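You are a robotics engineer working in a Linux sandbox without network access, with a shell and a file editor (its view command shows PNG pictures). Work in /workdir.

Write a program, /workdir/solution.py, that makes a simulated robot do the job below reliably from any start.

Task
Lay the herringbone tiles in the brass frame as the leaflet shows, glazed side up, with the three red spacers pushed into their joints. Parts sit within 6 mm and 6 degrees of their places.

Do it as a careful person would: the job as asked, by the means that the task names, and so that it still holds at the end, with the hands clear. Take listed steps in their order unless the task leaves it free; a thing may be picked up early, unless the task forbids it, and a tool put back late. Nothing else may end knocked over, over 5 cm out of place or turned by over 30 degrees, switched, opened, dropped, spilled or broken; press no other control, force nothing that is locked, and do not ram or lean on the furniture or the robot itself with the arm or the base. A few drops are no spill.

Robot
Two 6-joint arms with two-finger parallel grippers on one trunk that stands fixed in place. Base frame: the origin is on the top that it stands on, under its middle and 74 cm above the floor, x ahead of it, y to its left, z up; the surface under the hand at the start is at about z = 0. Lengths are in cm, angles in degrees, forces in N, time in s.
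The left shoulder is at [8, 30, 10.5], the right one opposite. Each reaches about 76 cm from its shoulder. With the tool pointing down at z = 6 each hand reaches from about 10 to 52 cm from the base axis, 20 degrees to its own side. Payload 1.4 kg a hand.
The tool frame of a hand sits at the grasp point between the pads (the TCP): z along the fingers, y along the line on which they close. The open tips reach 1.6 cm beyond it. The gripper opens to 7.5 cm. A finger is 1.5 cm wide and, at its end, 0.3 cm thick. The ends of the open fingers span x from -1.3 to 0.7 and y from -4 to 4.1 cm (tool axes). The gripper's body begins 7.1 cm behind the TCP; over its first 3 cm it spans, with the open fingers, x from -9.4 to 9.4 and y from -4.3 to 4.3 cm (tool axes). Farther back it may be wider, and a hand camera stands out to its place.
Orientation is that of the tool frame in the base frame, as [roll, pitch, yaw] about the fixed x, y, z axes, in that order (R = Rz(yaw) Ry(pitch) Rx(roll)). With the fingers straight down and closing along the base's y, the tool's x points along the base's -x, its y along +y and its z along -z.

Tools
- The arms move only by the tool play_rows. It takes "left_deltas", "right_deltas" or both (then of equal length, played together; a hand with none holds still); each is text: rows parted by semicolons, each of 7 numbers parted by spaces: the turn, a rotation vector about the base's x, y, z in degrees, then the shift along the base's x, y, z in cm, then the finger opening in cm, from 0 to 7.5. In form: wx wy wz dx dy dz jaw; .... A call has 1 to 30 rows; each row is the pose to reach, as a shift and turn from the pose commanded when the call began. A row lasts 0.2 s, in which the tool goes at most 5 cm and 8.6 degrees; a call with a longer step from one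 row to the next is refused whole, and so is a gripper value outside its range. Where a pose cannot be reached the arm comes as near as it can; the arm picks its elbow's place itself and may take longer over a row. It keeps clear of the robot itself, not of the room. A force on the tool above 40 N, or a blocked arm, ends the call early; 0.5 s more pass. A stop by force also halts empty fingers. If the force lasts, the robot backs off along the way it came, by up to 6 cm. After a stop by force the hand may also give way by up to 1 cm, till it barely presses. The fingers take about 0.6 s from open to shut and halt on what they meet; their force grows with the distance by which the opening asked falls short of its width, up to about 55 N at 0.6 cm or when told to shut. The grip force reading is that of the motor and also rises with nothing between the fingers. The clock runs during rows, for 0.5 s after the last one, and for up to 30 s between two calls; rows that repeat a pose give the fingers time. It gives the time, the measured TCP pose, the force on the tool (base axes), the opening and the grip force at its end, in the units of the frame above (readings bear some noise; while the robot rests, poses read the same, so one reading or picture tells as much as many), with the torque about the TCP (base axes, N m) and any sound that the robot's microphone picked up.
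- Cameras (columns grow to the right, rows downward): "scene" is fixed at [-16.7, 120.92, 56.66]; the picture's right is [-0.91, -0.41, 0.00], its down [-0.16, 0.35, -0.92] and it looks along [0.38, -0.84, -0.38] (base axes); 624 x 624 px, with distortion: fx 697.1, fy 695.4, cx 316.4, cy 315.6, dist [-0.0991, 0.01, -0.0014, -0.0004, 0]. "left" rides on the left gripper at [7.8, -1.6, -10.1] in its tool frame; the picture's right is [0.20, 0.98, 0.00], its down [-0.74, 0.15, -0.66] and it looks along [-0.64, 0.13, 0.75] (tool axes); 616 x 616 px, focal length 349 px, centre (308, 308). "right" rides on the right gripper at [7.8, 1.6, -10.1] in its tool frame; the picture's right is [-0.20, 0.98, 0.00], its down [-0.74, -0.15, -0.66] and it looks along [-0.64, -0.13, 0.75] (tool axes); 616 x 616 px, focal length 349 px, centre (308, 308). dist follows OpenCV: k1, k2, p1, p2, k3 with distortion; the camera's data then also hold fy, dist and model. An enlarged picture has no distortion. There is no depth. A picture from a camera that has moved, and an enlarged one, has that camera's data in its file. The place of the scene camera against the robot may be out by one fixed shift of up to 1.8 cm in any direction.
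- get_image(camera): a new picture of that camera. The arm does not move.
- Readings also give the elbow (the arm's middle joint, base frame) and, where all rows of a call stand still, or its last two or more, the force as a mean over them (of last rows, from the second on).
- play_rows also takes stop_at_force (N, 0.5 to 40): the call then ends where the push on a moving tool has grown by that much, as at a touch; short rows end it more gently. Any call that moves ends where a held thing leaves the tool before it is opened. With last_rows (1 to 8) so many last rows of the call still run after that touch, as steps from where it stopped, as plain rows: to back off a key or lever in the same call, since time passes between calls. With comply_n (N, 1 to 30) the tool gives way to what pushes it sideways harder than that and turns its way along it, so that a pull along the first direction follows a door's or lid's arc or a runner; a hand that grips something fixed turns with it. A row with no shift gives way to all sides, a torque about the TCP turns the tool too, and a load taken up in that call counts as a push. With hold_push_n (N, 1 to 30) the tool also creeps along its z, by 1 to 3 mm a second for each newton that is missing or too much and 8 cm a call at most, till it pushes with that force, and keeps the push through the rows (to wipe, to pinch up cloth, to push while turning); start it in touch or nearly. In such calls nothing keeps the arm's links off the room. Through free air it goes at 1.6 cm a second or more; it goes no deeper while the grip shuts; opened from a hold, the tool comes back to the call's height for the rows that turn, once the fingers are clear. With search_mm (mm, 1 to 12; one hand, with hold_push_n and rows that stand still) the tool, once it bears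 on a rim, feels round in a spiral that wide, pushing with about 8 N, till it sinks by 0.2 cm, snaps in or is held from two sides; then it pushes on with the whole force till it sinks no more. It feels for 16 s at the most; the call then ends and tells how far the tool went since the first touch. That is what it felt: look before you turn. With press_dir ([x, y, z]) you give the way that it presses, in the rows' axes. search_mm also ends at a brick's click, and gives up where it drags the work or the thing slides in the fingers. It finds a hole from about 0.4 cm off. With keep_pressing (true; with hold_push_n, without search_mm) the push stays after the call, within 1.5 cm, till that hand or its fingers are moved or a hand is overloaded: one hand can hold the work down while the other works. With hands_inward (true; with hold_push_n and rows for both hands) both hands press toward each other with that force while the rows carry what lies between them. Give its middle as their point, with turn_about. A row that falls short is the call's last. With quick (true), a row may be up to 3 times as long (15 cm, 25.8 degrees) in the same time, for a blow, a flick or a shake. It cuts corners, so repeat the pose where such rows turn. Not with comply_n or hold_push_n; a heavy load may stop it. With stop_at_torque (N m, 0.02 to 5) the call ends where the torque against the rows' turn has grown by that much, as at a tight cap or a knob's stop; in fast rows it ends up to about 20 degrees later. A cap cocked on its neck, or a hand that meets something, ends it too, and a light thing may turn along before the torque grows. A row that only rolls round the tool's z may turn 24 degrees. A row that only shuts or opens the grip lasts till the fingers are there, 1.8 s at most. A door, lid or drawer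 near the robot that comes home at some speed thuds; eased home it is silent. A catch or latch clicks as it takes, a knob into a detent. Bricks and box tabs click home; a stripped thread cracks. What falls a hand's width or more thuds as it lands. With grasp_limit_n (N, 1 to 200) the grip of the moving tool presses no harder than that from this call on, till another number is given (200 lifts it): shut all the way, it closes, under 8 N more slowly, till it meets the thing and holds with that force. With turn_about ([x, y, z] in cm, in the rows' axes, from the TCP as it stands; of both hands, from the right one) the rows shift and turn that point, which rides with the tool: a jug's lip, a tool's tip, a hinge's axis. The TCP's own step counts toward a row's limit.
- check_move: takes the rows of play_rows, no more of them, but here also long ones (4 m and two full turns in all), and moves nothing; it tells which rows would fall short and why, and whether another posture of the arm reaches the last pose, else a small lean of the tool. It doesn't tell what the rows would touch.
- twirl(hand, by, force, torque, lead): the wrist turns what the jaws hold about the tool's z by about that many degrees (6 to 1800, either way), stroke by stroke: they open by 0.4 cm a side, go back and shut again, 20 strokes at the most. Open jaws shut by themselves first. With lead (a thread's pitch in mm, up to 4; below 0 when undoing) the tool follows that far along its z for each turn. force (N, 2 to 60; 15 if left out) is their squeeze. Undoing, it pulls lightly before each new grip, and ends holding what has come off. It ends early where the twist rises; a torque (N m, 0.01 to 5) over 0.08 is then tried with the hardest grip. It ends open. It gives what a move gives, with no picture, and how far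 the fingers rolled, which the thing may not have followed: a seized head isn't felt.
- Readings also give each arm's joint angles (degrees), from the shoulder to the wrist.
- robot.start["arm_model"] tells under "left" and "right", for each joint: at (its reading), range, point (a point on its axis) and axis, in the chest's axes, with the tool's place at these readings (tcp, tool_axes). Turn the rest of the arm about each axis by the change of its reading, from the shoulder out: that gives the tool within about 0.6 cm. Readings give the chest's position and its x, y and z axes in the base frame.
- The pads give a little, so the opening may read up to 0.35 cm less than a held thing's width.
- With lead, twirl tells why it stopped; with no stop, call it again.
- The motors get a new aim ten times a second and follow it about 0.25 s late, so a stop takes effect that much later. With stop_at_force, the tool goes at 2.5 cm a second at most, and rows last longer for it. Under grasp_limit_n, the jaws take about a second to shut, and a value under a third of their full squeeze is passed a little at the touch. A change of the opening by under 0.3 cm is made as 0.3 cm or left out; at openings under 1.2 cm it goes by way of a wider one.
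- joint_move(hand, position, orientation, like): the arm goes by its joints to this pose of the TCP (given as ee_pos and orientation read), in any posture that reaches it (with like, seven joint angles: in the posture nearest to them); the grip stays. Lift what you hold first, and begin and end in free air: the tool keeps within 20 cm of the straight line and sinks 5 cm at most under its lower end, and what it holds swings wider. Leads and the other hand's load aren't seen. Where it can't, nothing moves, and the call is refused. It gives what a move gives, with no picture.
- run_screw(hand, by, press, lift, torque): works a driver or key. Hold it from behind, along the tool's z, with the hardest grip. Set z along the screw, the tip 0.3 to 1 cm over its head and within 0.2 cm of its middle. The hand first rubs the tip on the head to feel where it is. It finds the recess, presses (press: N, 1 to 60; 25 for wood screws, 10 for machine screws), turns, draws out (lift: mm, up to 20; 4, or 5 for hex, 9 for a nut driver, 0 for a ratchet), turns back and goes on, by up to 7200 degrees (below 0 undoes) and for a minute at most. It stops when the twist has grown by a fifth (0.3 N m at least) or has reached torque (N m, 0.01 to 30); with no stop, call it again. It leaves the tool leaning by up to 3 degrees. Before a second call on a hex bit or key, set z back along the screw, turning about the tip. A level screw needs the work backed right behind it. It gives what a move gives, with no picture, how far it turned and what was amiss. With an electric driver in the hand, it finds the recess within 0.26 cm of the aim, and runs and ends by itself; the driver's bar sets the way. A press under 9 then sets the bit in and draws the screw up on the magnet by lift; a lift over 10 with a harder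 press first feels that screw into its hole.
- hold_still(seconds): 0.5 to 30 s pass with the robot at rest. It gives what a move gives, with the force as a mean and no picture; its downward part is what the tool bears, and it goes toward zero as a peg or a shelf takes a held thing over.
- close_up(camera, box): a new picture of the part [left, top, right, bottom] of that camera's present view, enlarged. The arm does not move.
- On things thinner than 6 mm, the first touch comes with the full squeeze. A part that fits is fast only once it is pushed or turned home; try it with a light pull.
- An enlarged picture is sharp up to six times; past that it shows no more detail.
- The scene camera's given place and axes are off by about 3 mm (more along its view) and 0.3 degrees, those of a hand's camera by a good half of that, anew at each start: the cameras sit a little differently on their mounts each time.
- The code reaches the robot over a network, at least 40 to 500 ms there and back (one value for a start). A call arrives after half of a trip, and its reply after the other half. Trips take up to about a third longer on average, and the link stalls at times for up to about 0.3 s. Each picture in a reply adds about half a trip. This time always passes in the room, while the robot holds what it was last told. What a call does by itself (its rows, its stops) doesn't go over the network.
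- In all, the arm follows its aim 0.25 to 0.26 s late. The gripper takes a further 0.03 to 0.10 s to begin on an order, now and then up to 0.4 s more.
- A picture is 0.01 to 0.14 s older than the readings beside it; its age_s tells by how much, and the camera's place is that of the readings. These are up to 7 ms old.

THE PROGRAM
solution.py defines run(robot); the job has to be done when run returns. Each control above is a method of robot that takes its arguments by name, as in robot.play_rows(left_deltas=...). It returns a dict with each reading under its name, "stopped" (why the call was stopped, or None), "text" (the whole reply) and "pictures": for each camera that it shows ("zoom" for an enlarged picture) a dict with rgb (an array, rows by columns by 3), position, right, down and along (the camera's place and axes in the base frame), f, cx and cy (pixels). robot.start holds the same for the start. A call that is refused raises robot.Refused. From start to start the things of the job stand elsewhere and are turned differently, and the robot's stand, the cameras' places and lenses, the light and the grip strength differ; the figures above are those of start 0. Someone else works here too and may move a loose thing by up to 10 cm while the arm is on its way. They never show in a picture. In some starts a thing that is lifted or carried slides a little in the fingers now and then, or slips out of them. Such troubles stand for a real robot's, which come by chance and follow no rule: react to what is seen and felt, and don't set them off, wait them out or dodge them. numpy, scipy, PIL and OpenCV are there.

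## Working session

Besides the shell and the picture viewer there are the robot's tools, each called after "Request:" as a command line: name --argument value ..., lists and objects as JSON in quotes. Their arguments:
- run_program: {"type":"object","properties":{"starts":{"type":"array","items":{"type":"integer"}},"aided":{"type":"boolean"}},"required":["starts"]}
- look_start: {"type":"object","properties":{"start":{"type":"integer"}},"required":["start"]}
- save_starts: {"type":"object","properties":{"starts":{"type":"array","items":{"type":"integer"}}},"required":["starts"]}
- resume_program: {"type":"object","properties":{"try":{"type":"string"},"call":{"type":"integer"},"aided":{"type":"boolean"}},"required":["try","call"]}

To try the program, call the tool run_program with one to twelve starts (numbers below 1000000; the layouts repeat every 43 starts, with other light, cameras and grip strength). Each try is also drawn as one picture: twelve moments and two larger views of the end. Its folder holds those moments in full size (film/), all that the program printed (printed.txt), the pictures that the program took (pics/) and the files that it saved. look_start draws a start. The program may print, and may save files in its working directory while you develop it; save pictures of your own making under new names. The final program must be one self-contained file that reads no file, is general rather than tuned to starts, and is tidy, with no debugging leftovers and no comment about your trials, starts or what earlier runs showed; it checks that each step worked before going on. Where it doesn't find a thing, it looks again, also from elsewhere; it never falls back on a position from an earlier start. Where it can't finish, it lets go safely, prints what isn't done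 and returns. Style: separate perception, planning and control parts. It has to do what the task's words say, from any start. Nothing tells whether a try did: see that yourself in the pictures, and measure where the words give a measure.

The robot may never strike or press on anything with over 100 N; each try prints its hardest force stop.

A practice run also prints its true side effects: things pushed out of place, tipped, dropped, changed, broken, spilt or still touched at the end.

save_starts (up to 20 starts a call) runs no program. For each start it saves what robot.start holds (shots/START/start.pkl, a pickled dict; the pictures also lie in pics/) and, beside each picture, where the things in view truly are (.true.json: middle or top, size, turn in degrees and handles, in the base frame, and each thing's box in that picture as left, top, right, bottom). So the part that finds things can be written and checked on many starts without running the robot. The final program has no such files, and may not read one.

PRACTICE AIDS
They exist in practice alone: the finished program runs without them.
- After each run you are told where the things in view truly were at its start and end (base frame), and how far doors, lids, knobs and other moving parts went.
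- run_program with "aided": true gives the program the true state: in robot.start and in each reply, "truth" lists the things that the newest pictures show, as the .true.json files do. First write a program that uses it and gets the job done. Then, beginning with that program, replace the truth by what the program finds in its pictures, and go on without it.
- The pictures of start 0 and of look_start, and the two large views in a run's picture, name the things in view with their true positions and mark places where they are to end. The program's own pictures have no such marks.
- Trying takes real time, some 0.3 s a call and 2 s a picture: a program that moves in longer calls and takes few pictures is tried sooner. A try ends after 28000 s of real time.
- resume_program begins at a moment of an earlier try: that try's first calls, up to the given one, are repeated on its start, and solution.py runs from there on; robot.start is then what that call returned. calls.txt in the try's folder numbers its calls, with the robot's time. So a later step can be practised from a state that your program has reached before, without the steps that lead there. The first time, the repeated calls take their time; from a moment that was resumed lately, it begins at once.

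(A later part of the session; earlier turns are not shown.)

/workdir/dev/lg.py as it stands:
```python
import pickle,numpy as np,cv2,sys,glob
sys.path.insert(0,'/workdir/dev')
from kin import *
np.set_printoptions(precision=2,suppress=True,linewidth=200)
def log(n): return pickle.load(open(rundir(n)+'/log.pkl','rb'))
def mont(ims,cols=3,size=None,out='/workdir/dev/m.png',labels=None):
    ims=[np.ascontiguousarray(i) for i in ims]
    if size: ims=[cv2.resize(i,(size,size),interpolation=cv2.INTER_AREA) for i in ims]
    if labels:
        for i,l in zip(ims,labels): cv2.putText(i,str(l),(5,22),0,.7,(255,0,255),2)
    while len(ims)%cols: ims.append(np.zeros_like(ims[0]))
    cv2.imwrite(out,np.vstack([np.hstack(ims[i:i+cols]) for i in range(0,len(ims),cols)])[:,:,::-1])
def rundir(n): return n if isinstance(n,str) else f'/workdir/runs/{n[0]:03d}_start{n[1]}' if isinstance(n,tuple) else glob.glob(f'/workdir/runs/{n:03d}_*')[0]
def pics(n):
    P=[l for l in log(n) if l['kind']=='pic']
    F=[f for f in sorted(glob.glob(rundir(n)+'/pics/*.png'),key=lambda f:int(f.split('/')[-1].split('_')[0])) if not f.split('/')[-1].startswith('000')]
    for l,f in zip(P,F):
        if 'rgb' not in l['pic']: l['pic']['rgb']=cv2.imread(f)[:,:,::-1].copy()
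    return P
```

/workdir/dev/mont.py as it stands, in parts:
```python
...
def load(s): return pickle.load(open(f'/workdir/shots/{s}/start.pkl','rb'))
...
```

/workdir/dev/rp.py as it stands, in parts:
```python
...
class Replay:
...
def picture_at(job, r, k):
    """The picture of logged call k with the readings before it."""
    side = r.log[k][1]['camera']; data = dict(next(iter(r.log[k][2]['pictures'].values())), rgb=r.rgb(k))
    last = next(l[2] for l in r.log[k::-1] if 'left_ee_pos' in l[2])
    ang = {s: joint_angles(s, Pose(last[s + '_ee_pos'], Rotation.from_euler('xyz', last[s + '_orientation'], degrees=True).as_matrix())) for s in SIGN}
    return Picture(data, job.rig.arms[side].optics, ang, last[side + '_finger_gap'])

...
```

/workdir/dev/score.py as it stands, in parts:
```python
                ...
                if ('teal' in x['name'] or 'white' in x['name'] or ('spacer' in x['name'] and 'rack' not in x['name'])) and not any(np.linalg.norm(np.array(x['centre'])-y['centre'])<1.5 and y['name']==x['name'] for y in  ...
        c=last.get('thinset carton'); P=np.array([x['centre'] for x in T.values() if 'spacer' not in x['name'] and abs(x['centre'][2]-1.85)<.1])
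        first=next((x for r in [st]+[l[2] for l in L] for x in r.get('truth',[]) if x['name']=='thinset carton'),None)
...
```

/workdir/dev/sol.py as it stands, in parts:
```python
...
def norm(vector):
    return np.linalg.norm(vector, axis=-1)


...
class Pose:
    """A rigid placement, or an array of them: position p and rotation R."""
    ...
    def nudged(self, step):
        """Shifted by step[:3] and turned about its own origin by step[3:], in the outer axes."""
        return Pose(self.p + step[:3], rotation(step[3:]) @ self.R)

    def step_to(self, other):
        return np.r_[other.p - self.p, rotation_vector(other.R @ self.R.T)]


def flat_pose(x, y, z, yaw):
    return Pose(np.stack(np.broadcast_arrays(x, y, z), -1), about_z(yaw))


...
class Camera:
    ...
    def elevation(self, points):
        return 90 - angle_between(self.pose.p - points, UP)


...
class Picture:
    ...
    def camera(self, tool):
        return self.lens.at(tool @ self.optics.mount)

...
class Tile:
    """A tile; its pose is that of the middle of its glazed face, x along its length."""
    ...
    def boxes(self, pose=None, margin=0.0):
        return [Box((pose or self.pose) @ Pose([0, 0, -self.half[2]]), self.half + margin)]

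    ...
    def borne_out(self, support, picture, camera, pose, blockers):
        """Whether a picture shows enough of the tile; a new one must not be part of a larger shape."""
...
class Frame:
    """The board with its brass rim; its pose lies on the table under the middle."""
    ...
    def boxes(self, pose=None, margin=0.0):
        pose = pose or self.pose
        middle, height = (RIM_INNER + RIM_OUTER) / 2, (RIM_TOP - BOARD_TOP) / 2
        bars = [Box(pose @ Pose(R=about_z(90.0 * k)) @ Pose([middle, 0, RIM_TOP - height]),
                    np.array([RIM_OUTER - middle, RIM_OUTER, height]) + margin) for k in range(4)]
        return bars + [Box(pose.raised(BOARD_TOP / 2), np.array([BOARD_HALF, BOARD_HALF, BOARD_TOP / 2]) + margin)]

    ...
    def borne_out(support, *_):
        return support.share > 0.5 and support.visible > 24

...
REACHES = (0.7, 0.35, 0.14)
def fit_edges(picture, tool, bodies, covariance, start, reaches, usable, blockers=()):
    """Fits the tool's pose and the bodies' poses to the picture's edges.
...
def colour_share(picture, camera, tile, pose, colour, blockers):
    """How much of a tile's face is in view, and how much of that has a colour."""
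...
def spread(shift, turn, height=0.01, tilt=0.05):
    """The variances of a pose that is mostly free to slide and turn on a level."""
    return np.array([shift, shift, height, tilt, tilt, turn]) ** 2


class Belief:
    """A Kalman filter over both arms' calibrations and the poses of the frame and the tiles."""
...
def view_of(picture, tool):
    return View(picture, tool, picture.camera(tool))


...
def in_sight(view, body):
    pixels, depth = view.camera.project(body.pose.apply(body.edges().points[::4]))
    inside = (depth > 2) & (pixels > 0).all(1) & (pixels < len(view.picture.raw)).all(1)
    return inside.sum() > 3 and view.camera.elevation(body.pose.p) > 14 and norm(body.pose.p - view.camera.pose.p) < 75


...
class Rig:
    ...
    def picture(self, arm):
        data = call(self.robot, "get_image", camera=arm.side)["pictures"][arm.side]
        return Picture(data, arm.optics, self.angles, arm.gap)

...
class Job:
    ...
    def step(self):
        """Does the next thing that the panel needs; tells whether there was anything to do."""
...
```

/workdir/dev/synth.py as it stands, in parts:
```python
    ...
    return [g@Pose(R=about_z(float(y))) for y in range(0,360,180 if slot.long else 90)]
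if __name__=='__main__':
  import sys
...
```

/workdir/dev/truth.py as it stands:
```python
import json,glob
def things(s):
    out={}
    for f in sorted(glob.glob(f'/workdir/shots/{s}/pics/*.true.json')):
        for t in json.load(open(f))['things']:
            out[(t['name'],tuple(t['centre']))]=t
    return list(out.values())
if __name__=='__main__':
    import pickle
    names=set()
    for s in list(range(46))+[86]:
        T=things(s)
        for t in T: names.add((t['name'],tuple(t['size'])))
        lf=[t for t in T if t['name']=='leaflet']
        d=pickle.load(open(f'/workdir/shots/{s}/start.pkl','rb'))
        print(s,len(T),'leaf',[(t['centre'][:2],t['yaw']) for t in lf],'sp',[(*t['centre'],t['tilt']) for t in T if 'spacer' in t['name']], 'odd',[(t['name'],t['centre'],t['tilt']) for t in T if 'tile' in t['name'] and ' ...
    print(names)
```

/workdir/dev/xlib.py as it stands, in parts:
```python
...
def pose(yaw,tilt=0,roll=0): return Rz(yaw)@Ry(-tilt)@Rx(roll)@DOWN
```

```bash
cd /workdir/dev; cat > bench.py <<'EOF'
from rp import *
import ds
def true_frame(r):
    c=next(x for a in [r.start]+[l[2] for l in r.log] for x in a.get('truth',[]) if x['name']=='thinset carton')
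    return flat_pose(c['centre'][0]-32.,c['centre'][1]-46.,0.,0.)
def cases(names,every=1,first=0):
    for name in names:
        C,optics=pickle.load(open('/workdir/cases/%s.pkl'%name,'rb')); r=Replay(C[0]['run']); F=true_frame(r)
        class J: 
            class rig: arms={s:type('A',(),dict(optics=o)) for s,o in optics.items()}
        for c in C[first::every]:
            c['picture']=picture_at(J,r,c['k']); c['world'],c['held']=pickle.loads(zlib.decompress(c['pre']))
            c['view']=view_of(c['picture'],Pose(*c['tool'])); c['F']=F; G=Pose(*c['frame'])@F.inverse; T=[]; c['truth']=r.log[c['k']][2]['truth']
            for x in c['truth']:
                if x['name'].endswith(' tile'):
                    t=Tile(x['name'].split()[1],x['name'].startswith('long'),G@flat_pose(*x['centre'][:2],x['centre'][2]+.55,float(x['yaw']))); t.tilt=x['tilt']; t.sightings=3
                    t.rest=x['tilt']<1 and min(abs(x['centre'][2]-.55),abs(x['centre'][2]-1.85))<.07
                    if t.rest: t.pose=G@flat_pose(*x['centre'][:2],1.1 if x['centre'][2]<1 else 2.4,float(x['yaw']))
                    T.append(t)
            c['tiles']=T
            yield c
def plain(c,t,blockers):
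    v=c['view']; return norm(t.pose.p-v.camera.pose.p)<30 and v.camera.elevation(t.pose.p)>30 and colour_share(v.picture,v.camera,t,t.pose,t.colour,blockers)[0]>.75
def track(c,rng,noise=.15):
    v=c['view']; held=c['held']; blockers=c['world'].fixtures+(held.boxes(v.tool@held.pose,.15) if held else [])
    T=[t for t in c['tiles'] if t.rest and in_sight(v,t) and norm(t.pose.p-v.camera.pose.p)<40 and not(held and norm((v.tool@held.pose).p-t.pose.p)<1.5)]
    truth={t:t.pose for t in T}; P={t:plain(c,t,blockers) for t in T}
    for t in T: t.pose=t.pose.nudged(rng.normal(size=6)*np.sqrt(spread(noise,10*noise,0,0)))
    frame=Frame(Pose(*c['frame'])); B=[frame]*bool(in_sight(v,frame))+T
    if not T: return []
    cov=np.diag(np.r_[Belief.WOBBLE*2,np.concatenate([spread(.01,.05) if b is frame else spread(.3,3.) for b in B])])
    tool=v.tool.nudged(rng.normal(size=6)*np.sqrt(Belief.WOBBLE))
    f=fit_edges(v.picture,tool,B,cov,np.zeros(len(cov)),REACHES,v.picture.clear,blockers); S=f.step.reshape(-1,6); cam=v.picture.camera(tool.nudged(S[0])); out=[]
    for b,s,sup in zip(B,S[1:],f.support):
        if b is not frame and P[b]:
            p=b.pose.nudged(s); e=truth[b].step_to(p)
            out.append((c['run'][1],c['n'],b.colour=='teal',b.long,p.p[2]>2,sup.share,b.borne_out(sup,v.picture,cam,p,blockers),norm(e[:2]),abs(e[5])))
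    return out
NAMES=['16_0','16_3','16_4','16_8']
def report(R):
    R=np.array(R,float)
    for st in np.unique(R[:,0]):
        for teal in (0,1):
            Q=R[(R[:,0]==st)&(R[:,2]==teal)]; I=Q[Q[:,4]>0]
            print('start %d %s n=%d borne %.3f share med %.2f p10 %.2f | in frame err med %.3f p90 %.3f max %.2f yaw p90 %.2f'%(st,'teal ' if teal else 'white',len(Q),Q[:,6].mean(),np.median(Q[:,5]),np.percentile(Q[:,5],10),np.median(I[:,7]),np.percentile(I[:,7],90),I[:,7].max(),np.percentile(I[:,8],90)))
    return R
if __name__=='__main__':
    rng=np.random.default_rng(0); R=report([o for n in NAMES for c in cases([n],9 if n=='16_3' else 3) for o in track(c,rng)])
    print(R[np.argsort(R[:,5])[:14]][:,[0,1,2,3,5,7]].round(2).tolist())
EOF
time OMP_NUM_THREADS=1 python bench.py
```

```text
start 0 white n=83 borne 1.000 share med 0.98 p10 0.88 | in frame err med 0.102 p90 0.166 max 0.23 yaw p90 0.65
start 0 teal  n=110 borne 0.945 share med 0.85 p10 0.69 | in frame err med 0.101 p90 0.175 max 0.31 yaw p90 0.82
start 3 white n=102 borne 0.941 share med 1.00 p10 0.88 | in frame err med 0.089 p90 0.194 max 0.68 yaw p90 0.58
start 3 teal  n=117 borne 0.940 share med 0.92 p10 0.75 | in frame err med 0.091 p90 0.175 max 0.29 yaw p90 0.70
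start 4 white n=53 borne 1.000 share med 1.00 p10 0.93 | in frame err med 0.102 p90 0.581 max 0.81 yaw p90 0.51
start 4 teal  n=47 borne 0.957 share med 0.90 p10 0.74 | in frame err med 0.098 p90 0.532 max 0.74 yaw p90 0.76
start 8 white n=123 borne 0.992 share med 1.00 p10 0.90 | in frame err med 0.104 p90 0.151 max 0.35 yaw p90 0.54
start 8 teal  n=185 borne 0.951 share med 0.93 p10 0.73 | in frame err med 0.101 p90 0.155 max 0.32 yaw p90 0.99
[[0.0, 139.0, 1.0, 1.0, 0.38, 0.05], [3.0, 435.0, 0.0, 0.0, 0.38, 0.47], [3.0, 345.0, 0.0, 0.0, 0.39, 0.68], [8.0, 180.0, 1.0, 1.0, 0.45, 0.13], [8.0, 165.0, 1.0, 1.0, 0.46, 0.13], [8.0, 171.0, 1.0, 1.0, 0.47, 0.1], [3.0, 57.0, 1.0, 0.0, 0.47, 0.03], [3.0, 444.0, 0.0, 0.0, 0.5, 0.38], [3.0, 372.0, 1.0, 0.0, 0.51, 0.17], [3.0, 372.0, 0.0, 0.0, 0.52, 0.57], [3.0, 435.0, 1.0, 0.0, 0.54, 0.13], [0.0, 227.0, 1.0, 0.0, 0.55, 0.05], [8.0, 177.0, 1.0, 1.0, 0.55, 0.14], [0.0, 181.0, 1.0, 1.0, 0.56, 0.25]]
real	0m37.555s
user	0m34.378s
sys	0m2.587s
```

```bash
cd /workdir; ls; wc -l src/*
```

```text
cases
dev
pics
runs
shots
solution.py
src
src_v13
src_v14
start0
    42 src/p0_head.py
   299 src/p1_geometry.py
   545 src/p2_pictures.py
   240 src/p3_shapes.py
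    85 src/p4_belief.py
   372 src/p5_world.py
   148 src/p6_clearance.py
   382 src/p7_transfers.py
   190 src/p8_control.py
   256 src/p9_hands.py
   329 src/pa_job.py
  2888 total
```

```bash
cd /workdir; cat src/p0_head.py src/p1_geometry.py src/p2_pictures.py
```

```text
"""Lays the herringbone panel with a two-armed robot.

Parts: geometry and the robot's model, perception, planning, control, and the job itself.
Lengths are in cm and angles in degrees, in the robot's base frame unless stated otherwise.
"""
import itertools
from collections import Counter, namedtuple
from contextlib import suppress
from copy import copy
from functools import cached_property, lru_cache

import cv2
import numpy as np
from scipy.ndimage import map_coordinates
from scipy.optimize import least_squares, linprog
from scipy.spatial.transform import Rotation

# ======================================================================================
# The things of the job
# ======================================================================================

TILE_WIDTH, TILE_LENGTH, TILE_THICK, JOINT = 4.8, 9.9, 1.1, 0.3
PITCH = TILE_WIDTH + JOINT
BOARD_HALF, BOARD_TOP = 12.83, 1.3
RIM_INNER, RIM_OUTER, RIM_TOP = 10.35, 10.9, 2.18
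LAID_TOP = BOARD_TOP + TILE_THICK
ARROW = np.array([11.6, 0.0, BOARD_TOP])

# The leaflet's pattern in the order of its steps. The frame's x points to the red arrow;
# rows count from the arrow's side and columns from the left, in cells.
Slot = namedtuple("Slot", "step colour long row column yaw")
SLOTS = [
    Slot(2, "teal", False, 0.5, 0.5, 0), Slot(2, "white", False, 0.5, 2.5, 0),
    Slot(2, "teal", False, 0.5, 3.5, 0), Slot(2, "white", True, 1.0, 1.5, 0),
    Slot(3, "teal", True, 1.5, 3.0, 90), Slot(3, "white", True, 2.0, 0.5, 0),
    Slot(4, "teal", True, 2.5, 2.0, 90), Slot(4, "white", True, 3.0, 3.5, 0),
    Slot(5, "teal", True, 3.5, 1.0, 90), Slot(5, "white", False, 3.5, 2.5, 0),
]
# The joints that take a spacer; yaw is the way in which the stem of its T points.
Junction = namedtuple("Junction", "row column yaw")
JUNCTIONS = [Junction(1, 1, 90), Junction(2, 2, 0), Junction(3, 3, 90)]

# ======================================================================================
# Geometry
# ======================================================================================

UP = np.array([0.0, 0.0, 1.0])
DOWN = np.diag([-1.0, 1.0, -1.0])


def rotation(vector):
    """The rotation matrix of a rotation vector in degrees."""
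    return Rotation.from_rotvec(np.radians(vector)).as_matrix()


def rotation_vector(matrix):
    return np.degrees(Rotation.from_matrix(matrix).as_rotvec())


def about_x(angle):
    return rotation(np.multiply.outer(angle, [1.0, 0.0, 0.0]))


def about_y(angle):
    return rotation(np.multiply.outer(angle, [0.0, 1.0, 0.0]))


def about_z(angle):
    return rotation(np.multiply.outer(angle, UP))


def unit(vector):
    return vector / np.maximum(np.linalg.norm(vector, axis=-1, keepdims=True), 1e-9)


def norm(vector):
    return np.linalg.norm(vector, axis=-1)


def wrap(angle, period=360.0):
    return (angle + period / 2) % period - period / 2


def heading(vector):
    return np.degrees(np.arctan2(vector[..., 1], vector[..., 0]))


def angle_between(a, b):
    return np.degrees(np.arccos(np.clip((unit(a) * unit(b)).sum(-1), -1, 1)))


def grid(*axes):
    """All combinations of the given values, one to a row."""
    return np.stack(np.meshgrid(*axes, indexing="ij"), -1).reshape(-1, len(axes)).astype(float)


class Pose:
    """A rigid placement, or an array of them: position p and rotation R."""

    def __init__(self, p=(0.0, 0.0, 0.0), R=np.eye(3)):
        self.p, self.R = np.array(p, float), np.array(R, float)
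        if self.p.shape[:-1] != self.R.shape[:-2]:
            shape = np.broadcast_shapes(self.p.shape[:-1], self.R.shape[:-2])
            self.p = np.broadcast_to(self.p, shape + (3,))
            self.R = np.broadcast_to(self.R, shape + (3, 3))

    def __matmul__(self, other):
        return Pose(self.p + (self.R @ other.p[..., None])[..., 0], self.R @ other.R)

    def __getitem__(self, index):
        return Pose(self.p[index], self.R[index])

    def __len__(self):
        return len(self.p)

    @staticmethod
    def stack(poses):
        return Pose([pose.p for pose in poses], [pose.R for pose in poses])

    @property
    def inverse(self):
        back = np.swapaxes(self.R, -1, -2)
        return Pose(-(back @ self.p[..., None])[..., 0], back)

    @property
    def yaw(self):
        return heading(self.R[..., :, 0])

    @property
    def tilt(self):
        return np.degrees(np.arccos(np.clip(self.R[..., 2, 2], -1, 1)))

    def apply(self, points):
        """Points of this frame in the outer one; an array of poses gives a set for each."""
        points = np.asarray(points, float)
        if self.p.ndim == 1:
            return points @ self.R.T + self.p
        return points @ np.swapaxes(self.R, -1, -2) + self.p[..., None, :]

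    def local(self, points):
        return (np.asarray(points, float) - self.p) @ self.R

    def shifted(self, shift):
        return Pose(self.p + shift, self.R)

    def raised(self, height):
        return self.shifted(UP * height)

    def nudged(self, step):
        """Shifted by step[:3] and turned about its own origin by step[3:], in the outer axes."""
        return Pose(self.p + step[:3], rotation(step[3:]) @ self.R)

    def step_to(self, other):
        return np.r_[other.p - self.p, rotation_vector(other.R @ self.R.T)]


def flat_pose(x, y, z, yaw):
    return Pose(np.stack(np.broadcast_arrays(x, y, z), -1), about_z(yaw))


def cell_pose(row, column, z, yaw):
    """A place of the pattern, in the frame's axes."""
    return flat_pose((2 - row) * PITCH, (2 - column) * PITCH, z, yaw)


class Box:
    def __init__(self, pose, half):
        self.pose, self.half = pose, np.array(half, float)

    @property
    def corners(self):
        return self.pose.apply(grid([-1, 1], [-1, 1], [-1, 1]) * self.half)

    def distance(self, points):
        """Signed distance of points from the box."""
        over = np.abs(self.pose.local(points)) - self.half
        return norm(np.maximum(over, 0)) + np.minimum(over.max(-1), 0)

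    def crossing(self, eye, points):
        """The share of the way from the eye to each point at which the box is met, or infinity."""
        start = self.pose.local(eye)
        ray = self.pose.local(points) - start
        ray = np.where(np.abs(ray) < 1e-9, 1e-9, ray)
        a, b = (-self.half - start) / ray, (self.half - start) / ray
        enter, leave = np.minimum(a, b).max(-1), np.maximum(a, b).min(-1)
        return np.where((enter < leave) & (leave > 0), enter, np.inf)

    def hides(self, eye, points):
        """Which points lie behind the box as seen from the eye."""
        return self.crossing(eye, points) < 1


def heights(boxes, places):
    """How high the table, with some low boxes on it, is at each place."""
    below, tallest = places * [1, 1, 0], 6.0
    shares = [box.crossing(below + UP * tallest, below) for box in boxes]
    return tallest * (1 - np.min(shares + [np.ones(below.shape[:-1])], 0))


# ======================================================================================
# The robot's model
# ======================================================================================

SIGN = {"left": 1, "right": -1}
JOINT_LOW = np.array([-148.0, -88.0, 24.0, -88.0, 2.0, -118.0])
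JOINT_HIGH = np.array([173.0, 118.0, 175.0, 88.0, 178.0, 118.0])
UPPER_ARM, FOREARM, FOREARM_RISE, WRIST_LINK = 26.4, 24.5, 6.0, 7.4
WRIST_TO_TCP = np.array([4.4, 0.0, 16.625])
TIP = 1.6
WIDE_OPEN = 7.5
# Cross-sections of a finger in the tool's axes: z, least x, greatest x, thickness.
FINGER = np.array([(TIP, -0.45, 0.65, 0.25), (0.0, -1.4, 0.7, 0.55), (-2.0, -3.2, 0.75, 1.25),
                   (-4.0, -7.0, 0.85, 2.15), (-6.6, -9.2, 0.9, 2.25)])


def shoulder(side):
    return np.array([6.0, 30.0 * SIGN[side], 10.5])


def arm_frames(side, q):
    """The frames of turret, upper arm, forearm, wrist link, wrist and tool at joint angles q."""
    s, q = -SIGN[side], np.asarray(q, float)
    turret = Pose(shoulder(side), about_z(s * q[..., 0]))
    upper = turret @ Pose([2.0, 0, 0], about_y(q[..., 1]))
    fore = upper @ Pose([0, 0, UPPER_ARM], about_y(q[..., 2] - 90))
    link = fore @ Pose([FOREARM, 0, FOREARM_RISE], about_y(q[..., 3]))
    wrist = link @ Pose([WRIST_LINK, 0, 0], about_z(s * (90 - q[..., 4])) @ about_x(s * q[..., 5]))
    tool = wrist @ Pose(R=about_y(90.0)) @ Pose(WRIST_TO_TCP)
    return turret, upper, fore, link, wrist, tool


def tool_pose(side, q):
    return arm_frames(side, q)[-1]


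def joint_angles(side, pose):
    """The joint angles that give a tool pose; out of reach they lie beyond the joints' ends."""
    s = -SIGN[side]
    wrist = pose.p - pose.R @ WRIST_TO_TCP - shoulder(side)
    azimuth = heading(wrist)
    axes = about_z(-azimuth) @ pose.R
    y, z = axes[..., 1], axes[..., 2]
    pitch = np.arctan2(z[..., 0], z[..., 2]) % (2 * np.pi) - np.pi / 2
    swing = np.arcsin(np.clip(z[..., 1], -1, 1))
    sin, cos = np.sin(pitch), np.cos(pitch)
    roll = np.arctan2(sin * y[..., 0] + cos * y[..., 2],
                      np.cos(swing) * y[..., 1] - np.sin(swing) * (cos * y[..., 0] - sin * y[..., 2]))
    out = norm(wrist[..., :2]) - 2.0 - WRIST_LINK * cos
    high = wrist[..., 2] + WRIST_LINK * sin
    span, fore = np.hypot(out, high), np.hypot(FOREARM, FOREARM_RISE)
    inner = np.arccos(np.clip((UPPER_ARM ** 2 + fore ** 2 - span ** 2) / (2 * UPPER_ARM * fore), -1, 1))
    lift = np.arccos(np.clip((UPPER_ARM ** 2 + span ** 2 - fore ** 2) / (2 * UPPER_ARM * span), -1, 1))
    q2 = np.degrees(np.arctan2(out, high) - lift)
    q3 = 180 - np.degrees(inner - np.arctan2(FOREARM_RISE, FOREARM))
    return np.stack([s * azimuth, q2, q3, np.degrees(pitch) - q2 - q3 + 90,
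                     90 - s * np.degrees(swing), s * np.degrees(roll)], -1)


def joint_margin(q):
    """How far the joints are from their ends; negative where a pose is out of reach."""
    return np.minimum(q - JOINT_LOW, JOINT_HIGH - q).min(-1)


def hand_turn(yaw, lean=0.0):
    """Fingers down, the camera looking towards yaw; a positive lean points the fingers that way."""
    return about_z(yaw) @ about_y(-np.asarray(lean, float)) @ DOWN


def polar_pose(side, azimuth, radius, z, yaw, lean):
    """A tool pose about the arm's own axis; angles count outwards, the yaw from the azimuth."""
    s = SIGN[side]
    return Pose(shoulder(side) * [1, 1, 0] + about_z(s * azimuth) @ [radius, 0, z],
                hand_turn(s * (azimuth + yaw), lean))


def nominal_mount(side):
    """The hand camera's pose in the tool's axes, as built."""
    s = SIGN[side]
    along, right = unit(np.array([-0.643, 0.133 * s, 0.754])), np.array([0.203 * s, 0.979, 0.0])
    down = unit(np.cross(along, right))
    return Pose([7.8, -1.62 * s, -10.07], np.stack([np.cross(down, along), down, along], 1))


def gripper_hulls(gap):
    """Corner points of convex pieces that make up the gripper, in the tool's axes."""
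    hulls = []
    for s in (1, -1):
        rings = [grid([x0, x1], [s * gap / 2, s * (gap / 2 + thick)], [z]) for z, x0, x1, thick in FINGER]
        hulls += [np.vstack(pair) for pair in zip(rings, rings[1:])]
    return hulls + [grid([-9.4, 1.0], [-3.9, 3.9], [-6.5, -8.3]), grid([-8, -1], [-3.2, 3.2], [-8, -14])]


def arm_balls(side, q):
    """Centres and radii of balls that cover an arm from its turret to the gripper's motor."""
    turret, upper, fore, link, wrist, _ = arm_frames(side, q)
    parts = [(turret, [[0, 0, -6], [1, 0, -1]], 6.1),
             (upper, np.linspace([0, 0, 4], [0, 0, UPPER_ARM], 6), 4.2),
             (fore, np.linspace([4, 0, FOREARM_RISE], [FOREARM, 0, FOREARM_RISE], 6), 3.8),
             (link, [[3.5, 0, 3], [WRIST_LINK, 0, 6]], 4.2),
             (wrist, [[0, 0, 0], [3.5, 0, 0], [7, 0, 0]], 3.5)]
    centres = np.concatenate([frame.apply(points) for frame, points, _ in parts], axis=-2)
    return centres, np.concatenate([np.full(len(points), radius) for _, points, radius in parts])


class Calibration:
    """How an arm's true tool pose follows from the readings of its joints.

    The values are the joints' offsets, the sag of three joints under the hand's weight,
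    a misplacement of the hand on the wrist and one of the arm's foot.
    """
    SPREAD = np.r_[1.5, 1.5, 1.5, 3.0, 3.0, 3.5, [1.2] * 3, [0.3] * 3, [0.5] * 3, [0.15] * 3]

    def __init__(self, side, values=None):
        self.side = side
        self.values = np.zeros(len(self.SPREAD)) if values is None else values

    def bend(self, q):
        upper = np.radians(q[..., 1])
        fore = np.radians(q[..., 1] + q[..., 2] - 90 - 14)
        hand = np.radians(q[..., 1] + q[..., 2] + q[..., 3] - 90)
        lever4 = 14 * np.cos(hand)
        lever3 = lever4 + 25 * np.cos(fore)
        levers = np.stack([lever3 + UPPER_ARM * np.sin(upper), lever3, lever4], -1) / 30
        bend = np.broadcast_to(self.values[:6], q.shape).copy()
        bend[..., 1:4] += self.values[6:9] * levers
        return bend

    def true_pose(self, q):
        pose = tool_pose(self.side, q + self.bend(q)) @ Pose().nudged(self.values[9:15])
        return pose.shifted(self.values[15:])

    def angles_for(self, pose):
        q = joint_angles(self.side, pose.shifted(-self.values[15:]) @ Pose().nudged(self.values[9:15]).inverse)
        return q - self.bend(q - self.bend(q))

    def jacobian(self, q):
        pose = self.true_pose(q)
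        return np.stack([pose.step_to(Calibration(self.side, self.values + step).true_pose(q)) / 0.01
                         for step in np.eye(len(self.values)) * 0.01], 1)


# ======================================================================================
# Perception: pictures and colours
# ======================================================================================

WOOD_CAST = np.array([0.115, 0.0, -0.22])
TIP_MARKS = np.array([[0.6, -3.89, 1.4], [0.6, 3.89, 1.4]])


class Camera:
    """A pinhole camera; the columns of its rotation are the picture's right, down and along."""

    def __init__(self, pose, f, centre):
        self.pose, self.f, self.centre = pose, f, np.array(centre, float)

    def at(self, pose):
        return Camera(pose, self.f, self.centre)

    def project(self, points):
        local = self.pose.local(points)
        depth = np.maximum(local[..., 2:], 0.05)
        return self.centre + self.f * local[..., :2] / depth, local[..., 2]

    def rays(self, pixels):
        flat = (np.asarray(pixels, float) - self.centre) / self.f
        return unit(np.concatenate([flat, np.ones_like(flat[..., :1])], -1) @ self.pose.R.T)

    def on_level(self, pixels, z):
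        """Where the pixels' rays meet a level plane; far away if they don't."""
        rays = self.rays(pixels)
        return self.pose.p + rays * (self.pose.p[2] - z) / np.maximum(-rays[..., 2:], 1e-3)

    def elevation(self, points):
        return 90 - angle_between(self.pose.p - points, UP)


def sample(image, pixels, order=1):
    """The image's values at pixel positions; zero outside it."""
    where = [pixels[..., 1] - 0.5, pixels[..., 0] - 0.5]
    if image.ndim == 2:
        return map_coordinates(image, where, order=order, output=np.float32, cval=0.0)
< truncated lines 382-610 >
...     x, z = radius * unit(np.array([eye[2] - level, -out]))
                edges.append(straight_edge(side, across + x, level + z, along, count, 1, 0.0, 0.55))
        return joined(edges)

    def borne_out(self, support, picture, camera, pose, blockers):
        """Whether a picture shows enough of the tile; a new one must not be part of a larger shape."""
        edges = support.sides >= 4
        shown, share = colour_share(picture, camera, self, pose, self.colour, blockers)
        if self.sightings:
            complete = edges[::2].any() and edges[1::2].any()
        else:
            complete = edges.all() or (self.long and edges.sum() == 3 and shown > 0.7)
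        return complete and support.share > 0.6 and share > 0.7

    @staticmethod
    def locate_edge(picture, pixels, share):
        """The first clear change of colour on the way outwards."""
        profile = sample(picture.rgb, pixels).mean(1)
        change = norm(np.gradient(np.log(profile + 12) @ [[2.5, 0, 0], [-2.5, -1.5, 1], [0, 1.5, 0]], axis=1))
        inner = change[:, 1:-1]
        least = np.maximum(0.017, share * inner.max(1))[:, None]
        peak = (inner >= np.maximum(change[:, :-2], change[:, 2:])) & (inner >= least)
        return steepest_near(norm(np.gradient(profile, axis=1)), peak.argmax(1) + 1), peak.any(1)


class Frame:
    """The board with its brass rim; its pose lies on the table under the middle."""
    NOISE = 1.1

    def __init__(self, pose):
        self.pose, self.sightings, self.misses, self.settled = pose, 0, 0, True

    def boxes(self, pose=None, margin=0.0):
        pose = pose or self.pose
        middle, height = (RIM_INNER + RIM_OUTER) / 2, (RIM_TOP - BOARD_TOP) / 2
        bars = [Box(pose @ Pose(R=about_z(90.0 * k)) @ Pose([middle, 0, RIM_TOP - height]),
                    np.array([RIM_OUTER - middle, RIM_OUTER, height]) + margin) for k in range(4)]
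        return bars + [Box(pose.raised(BOARD_TOP / 2), np.array([BOARD_HALF, BOARD_HALF, BOARD_TOP / 2]) + margin)]

    def edges(self, eye=UP, fine=False):
        """The outline of each brass bar as seen from the eye."""
        edges = []
        for side in range(4):
            out = eye @ about_z(90.0 * side)[:, 0]
            edges += [straight_edge(side, RIM_INNER, BOARD_TOP if out < RIM_INNER else RIM_TOP, 9.6, 32, -1),
                      straight_edge(side, RIM_OUTER, RIM_TOP if out < RIM_OUTER else BOARD_TOP, 10.0, 32)]
        return joined(edges)

    @staticmethod
    def borne_out(support, *_):
        return support.share > 0.5 and support.visible > 24

    @staticmethod
    def locate_edge(picture, pixels, _):
        """The steepest fall of yellow tone."""
        profile = sample(picture.rgb, pixels).mean(1)
        fall = -np.gradient(np.log(profile + 8) @ [0.5, 0.5, -1], axis=1)
        index = fall[:, 1:-1].argmax(1) + 1
        return steepest_near(-np.gradient(profile @ [0.5, 0.5, -1], axis=1), index), fall.max(1) > 0.025


Match = namedtuple("Match", "points pixels normals side slack found", defaults=[None] * 3)


def match_edges(picture, camera, body, pose, reach, blockers, usable):
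    """Pairs the visible samples of a body's edges with edges of the picture within reach (cm)."""
    edge = body.edges(pose.local(camera.pose.p), reach < 0.2)
    pixels, depth = camera.project(pose.apply(edge.points))
    tangent = unit(camera.project(pose.apply(edge.points + 0.01 * edge.along))[0] - pixels)
    normals = tangent[:, ::-1] * [1, -1]
    scale = ((camera.project(pose.apply(edge.points + 0.01 * edge.outward))[0] - pixels) * normals).sum(1) / 0.01
    normals *= np.sign(scale)[:, None]
    span = np.clip(np.abs(scale) * reach, 0, 40) + 2.0
    visible = (depth > 2) & (np.abs(scale) > 1.5)
    for offset in (-1.0, 0.0, 1.0):
        visible &= sample(usable, pixels + offset * normals * np.minimum(span, 3.5)[:, None], 0) > 0
    for box in blockers:
        visible &= ~box.hides(camera.pose.p, pose.apply(edge.points + 0.06 * UP))
    edge = Edge(*(values[visible] for values in edge))
    pixels, normals, tangent, span = (values[visible] for values in (pixels, normals, tangent, span))
    if not visible.any():
        return Match(edge.points, pixels, normals, edge.side, edge.slack, np.zeros(0, bool))
    limit = np.ceil(span.max())
    offsets = np.clip(np.arange(-limit, limit + 0.1, 0.5), -span[:, None], span[:, None])
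    probes = (pixels[:, None, None] + offsets[:, None, :, None] * normals[:, None, None]
              + np.array([-1.5, 0, 1.5])[:, None, None] * tangent[:, None, None])
    probes = np.clip(probes, 0.6, np.array(picture.raw.shape[1::-1]) - 0.6)
    index, found = body.locate_edge(picture, probes, edge.share)
    offset = 0.5 * index - limit
    pixels = pixels + offset[:, None] * normals
    found &= (np.abs(offset) < span - 0.4) & (sample(usable, pixels, 0) > 0)
    return Match(edge.points, pixels, normals, edge.side, edge.slack, found)


def edge_errors(camera, pose, match):
    """The samples' distances from their edges in pixels, and how they change as the points move."""
    points = pose.apply(match.points)
    local = camera.pose.local(points)
    flat = local[:, :2] / local[:, 2:]
    errors = ((camera.centre + camera.f * flat - match.pixels) * match.normals).sum(1)
    slope = np.column_stack([match.normals, -(flat * match.normals).sum(1)]) * camera.f / local[:, 2:]
    return errors, points, slope @ camera.pose.R.T


def motion_slopes(points, slopes, pivot):
    return np.hstack([slopes, np.radians(np.cross(points - pivot, slopes))])


Support = namedtuple("Support", "visible share sides")
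Fit = namedtuple("Fit", "step covariance support")
REACHES = (0.7, 0.35, 0.14)


def fit_edges(picture, tool, bodies, covariance, start, reaches, usable, blockers=()):
    """Fits the tool's pose and the bodies' poses to the picture's edges.

    The result is a step of six values for the tool and for each body, weighed against the
    covariance of their present poses, and tells how well each body's edges were found.
    """
    prior = np.linalg.inv(covariance)
    step = np.array(start, float)
    usable = (usable & ~grow(picture.colours["red"], 3)).astype(np.uint8)

    def placed():
        steps = step.reshape(-1, 6)
        return tool.nudged(steps[0]), [body.pose.nudged(s) for body, s in zip(bodies, steps[1:])]

    for reach in reaches:
        hand, poses = placed()
        boxes = [body.boxes(pose, 0.04) for body, pose in zip(bodies, poses)]
        matches = [match_edges(picture, picture.camera(hand), body, pose, reach,
                               [*blockers, *itertools.chain(*boxes[:k], *boxes[k + 1:])], usable)
                   for k, (body, pose) in enumerate(zip(bodies, poses))]
        for softness in (1.0, 0.5, 0.25, 0.12):
            hand, poses = placed()
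            information, pull, support = prior.copy(), -prior @ step, []
            for k, (body, pose, match) in enumerate(zip(bodies, poses, matches)):
                errors, points, slopes = edge_errors(picture.camera(hand), pose, match)
                rows = np.zeros((len(errors), len(step)))
                rows[:, :6] = -motion_slopes(points, slopes, hand.p)
                rows[:, 6 * k + 6:6 * k + 12] = motion_slopes(points, slopes, pose.p)
                slack = match.slack * norm(slopes)
                tolerance = 0.6 + slack + softness * reach * norm(slopes)
                weights = match.found / (1 + (errors / tolerance) ** 2) ** 2 / (body.NOISE ** 2 + 4 * slack ** 2)
                information += rows.T @ (rows * weights[:, None])
                pull -= rows.T @ (weights * errors)
                good = match.found & (np.abs(errors) < 1.2 + slack)
                support.append(Support(len(good), good.sum() / max(len(good), 1),
                                       np.bincount(match.side[good], minlength=4)))
            step += np.linalg.solve(information, pull)
    return Fit(step, np.linalg.inv(information), support)


def colour_share(picture, camera, tile, pose, colour, blockers):
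    """How much of a tile's face is in view, and how much of that has a colour."""
    points = pose.apply(tile.face())
    pixels, depth = camera.project(points)
    seen = (depth > 2) & (sample((picture.clear & ~picture.colours["red"]).astype(np.uint8), pixels, 0) > 0)
    for box in blockers:
        seen &= ~box.hides(camera.pose.p, points)
    if not seen.any():
        return 0.0, 0.0
    return seen.mean(), sample(picture.colours[colour].astype(np.uint8), pixels[seen], 0).mean()


def rest_pose(tile, pose, supports):
    """How a tile comes to lie on the table and some boxes when it is lowered at a pose's place."""
    x, y = tile.half[:2] - 0.1
    points = grid(np.linspace(-x, x, 26 if tile.long else 13), np.linspace(-y, y, 13), [0])
    base = flat_pose(*pose.apply(-UP * TILE_THICK)[:2], 0, pose.yaw)
    plane = linprog(UP, -(points + UP), -heights(supports, base.apply(points)), bounds=(None, None)).x
    slope = rotation(np.degrees(np.arctan([plane[1], -plane[0], 0])))
    return base @ Pose(UP * plane[2], slope) @ Pose(UP * TILE_THICK)


def fit_resting(view, tile, pose, freedom, blockers):
    """Fits a tile from a start pose; gives the share of its edges that show, or 0, and its pose."""
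    trial = copy(tile)
    trial.pose = pose
    fit = fit_edges(view.picture, view.tool, [trial], np.diag(np.r_[Belief.WOBBLE, freedom]), np.zeros(12),
                    REACHES, view.picture.clear, blockers)
    pose, camera = pose.nudged(fit.step[6:]), view.picture.camera(view.tool.nudged(fit.step[:6]))
    return fit.support[0].share * tile.borne_out(fit.support[0], view.picture, camera, pose, blockers), pose


def find_rest(view, tile, floor, supports, blockers, unexplained):
    """The pose, flat on the floor or leaning on supports, that a picture bears out best, or None.

    With unexplained set, the tile may also lie on something that is not known.
    """
    centre, tight = view.camera.project(tile.pose.p)[0], spread(1.0, 8.0, 0.05, 0.5)

    def at_level(level):
        return flat_pose(*view.camera.on_level(centre, level), tile.pose.yaw)

    level, blockers = TILE_THICK + heights(floor, tile.pose.p), blockers + supports
    share, flat = fit_resting(view, tile, at_level(level), spread(1.0, 8.0), blockers)
    sunk = min((box.distance(flat.apply(tile.face(0.4) - UP * 0.6)).min() for box in supports + floor), default=1)
    options, starts = [(share + 0.08 * (share > 0) - 0.25 * (sunk < 0), flat)], [flat]
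    for shift in grid([0, -0.7, 0.7], [0, -0.7, 0.7], [0]):
        pose = rest_pose(tile, at_level(level + 0.4).shifted(shift), floor + supports)
        if all(norm(pose.step_to(start)[2:5] * [8, 1, 1]) > 3.5 for start in starts):
            starts.append(pose)
            share, pose = fit_resting(view, tile, Pose(at_level(pose.p[2]).p, pose.R), tight, blockers)
            rest = rest_pose(tile, pose, floor + supports)
            if norm(rest.step_to(flat)[2:5] * [8, 1, 1]) > 3.5:
                options.append(fit_resting(view, tile, rest, spread(1.0, 8.0, 0.1, 1.5), blockers))
    share, pose = max(options, key=lambda option: option[0])
    if share < 0.6 and unexplained:
        tilts = [rotation([x, y, 0]) for x, y in ((0, 0), (15, 0), (-15, 0), (0, 15), (0, -15))]
        share, pose = max((fit_resting(view, tile, at_level(level + 0.9) @ Pose(R=tilt), spread(1.0, 8.0, 0.7, 9.0),
                                       blockers) for tilt in tilts), key=lambda option: option[0])
        share *= share > 0.75 and -0.3 < pose.apply(tile.hull)[:, 2].min() - level + TILE_THICK < 1.4
    return pose if share > 0.5 else None


def find_tiles(camera, colour, mask, unknown, face_level):
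    """Rough poses of flat tiles that explain a colour mask; face_level gives their height by pixel."""
    scale, found = 5.0, []
    evidence = np.where(unknown, 0, np.where(mask, 1.0, -1.0)).astype(np.float32)
    for blob in blobs(mask & ~unknown, 120):
        top = face_level(np.median(blob, axis=0))
        places = camera.on_level(blob[::max(1, len(blob) // 400)], top)
        low, high = places.min(0), places.max(0)
        middle = np.median(places, axis=0)
        if (high - low).max() > 34 or camera.elevation(middle) < 17 or norm(high - low) < 3.5:
            continue
        shape = ((high - low)[:2] * scale + 16 * scale).astype(int)
        origin = low - [8, 8, 0]
        cells = origin + grid(np.arange(shape[0]), np.arange(shape[1]), [0]) / scale
        pixels, depth = camera.project(cells)
        patch = (sample(evidence, pixels) * (depth > 1)).reshape(shape).astype(np.float32)
        reach = (np.abs(cells - (low + high) / 2) < (high - low) / 2 + 0.5).all(1).reshape(shape)
        sweep = (camera.pose.p - middle)[:2] * TILE_THICK / (camera.pose.p[2] - top + TILE_THICK)
        for _ in range(4):
            best = best_tile_shape(patch, reach, sweep, scale)
            if best is None:
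                break
            long, yaw, cell = best
            found.append(Tile(colour, long, flat_pose(*(origin[:2] + cell / scale), top, yaw)))
    return found


def tile_outline(long, yaw, sweep, scale, margin):
    """A tile's face and the sides that show, as seen in the plane of the face."""
    half = np.array([TILE_LENGTH if long else TILE_WIDTH, TILE_WIDTH]) / 2 + margin
    corners = grid([-1, 1], [-1, 1]) * half @ about_z(yaw)[:2, :2].T
    corners = (np.vstack([corners, corners + sweep]) * scale + 45)[:, ::-1]
    image = np.zeros((91, 91), np.uint8)
    cv2.fillConvexPoly(image, cv2.convexHull((corners * 16).astype(np.int32)), 255, cv2.LINE_AA, 4)
    return image.astype(np.float32) / 255


def best_tile_shape(patch, reach, sweep, scale):
    """The tile that best covers the patch's evidence; it is struck from the patch."""
    if (patch[reach] > 0).sum() < 11 * scale ** 2:
        return None

    def rate(long, yaw):
        inside = tile_outline(long, yaw, sweep, scale, -0.1)
        kernel = 1.4 * inside - 0.4 * tile_outline(long, yaw, sweep, scale, 0.6)
        score = np.where(reach, cv2.filter2D(patch, -1, kernel, borderType=cv2.BORDER_CONSTANT), -1e9)
        return score.max(), long, yaw, np.array(np.unravel_index(score.argmax(), score.shape))

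    best = max((rate(long, yaw) for long in (True, False) for yaw in np.arange(0.0, 180 if long else 90, 15)),
               key=lambda rated: rated[0])
    for turn in (6, 3):
        best = max([best, rate(best[1], best[2] - turn), rate(best[1], best[2] + turn)], key=lambda rated: rated[0])
    _, long, yaw, (i, j) = best
    cover = np.zeros(np.array(patch.shape) + 90, np.float32)
    cover[i:i + 91, j:j + 91] = tile_outline(long, yaw, sweep, scale, -0.1)
    cover = cover[45:-45, 45:-45] > 0.5
    hits, misses = (patch[cover] > 0.3).mean(), (patch[cover] < -0.3).mean()
    patch[grow(cover, 1)] = -0.2
    return (long, yaw, np.array([i, j])) if hits > 0.45 and misses < 0.3 * hits else None
```

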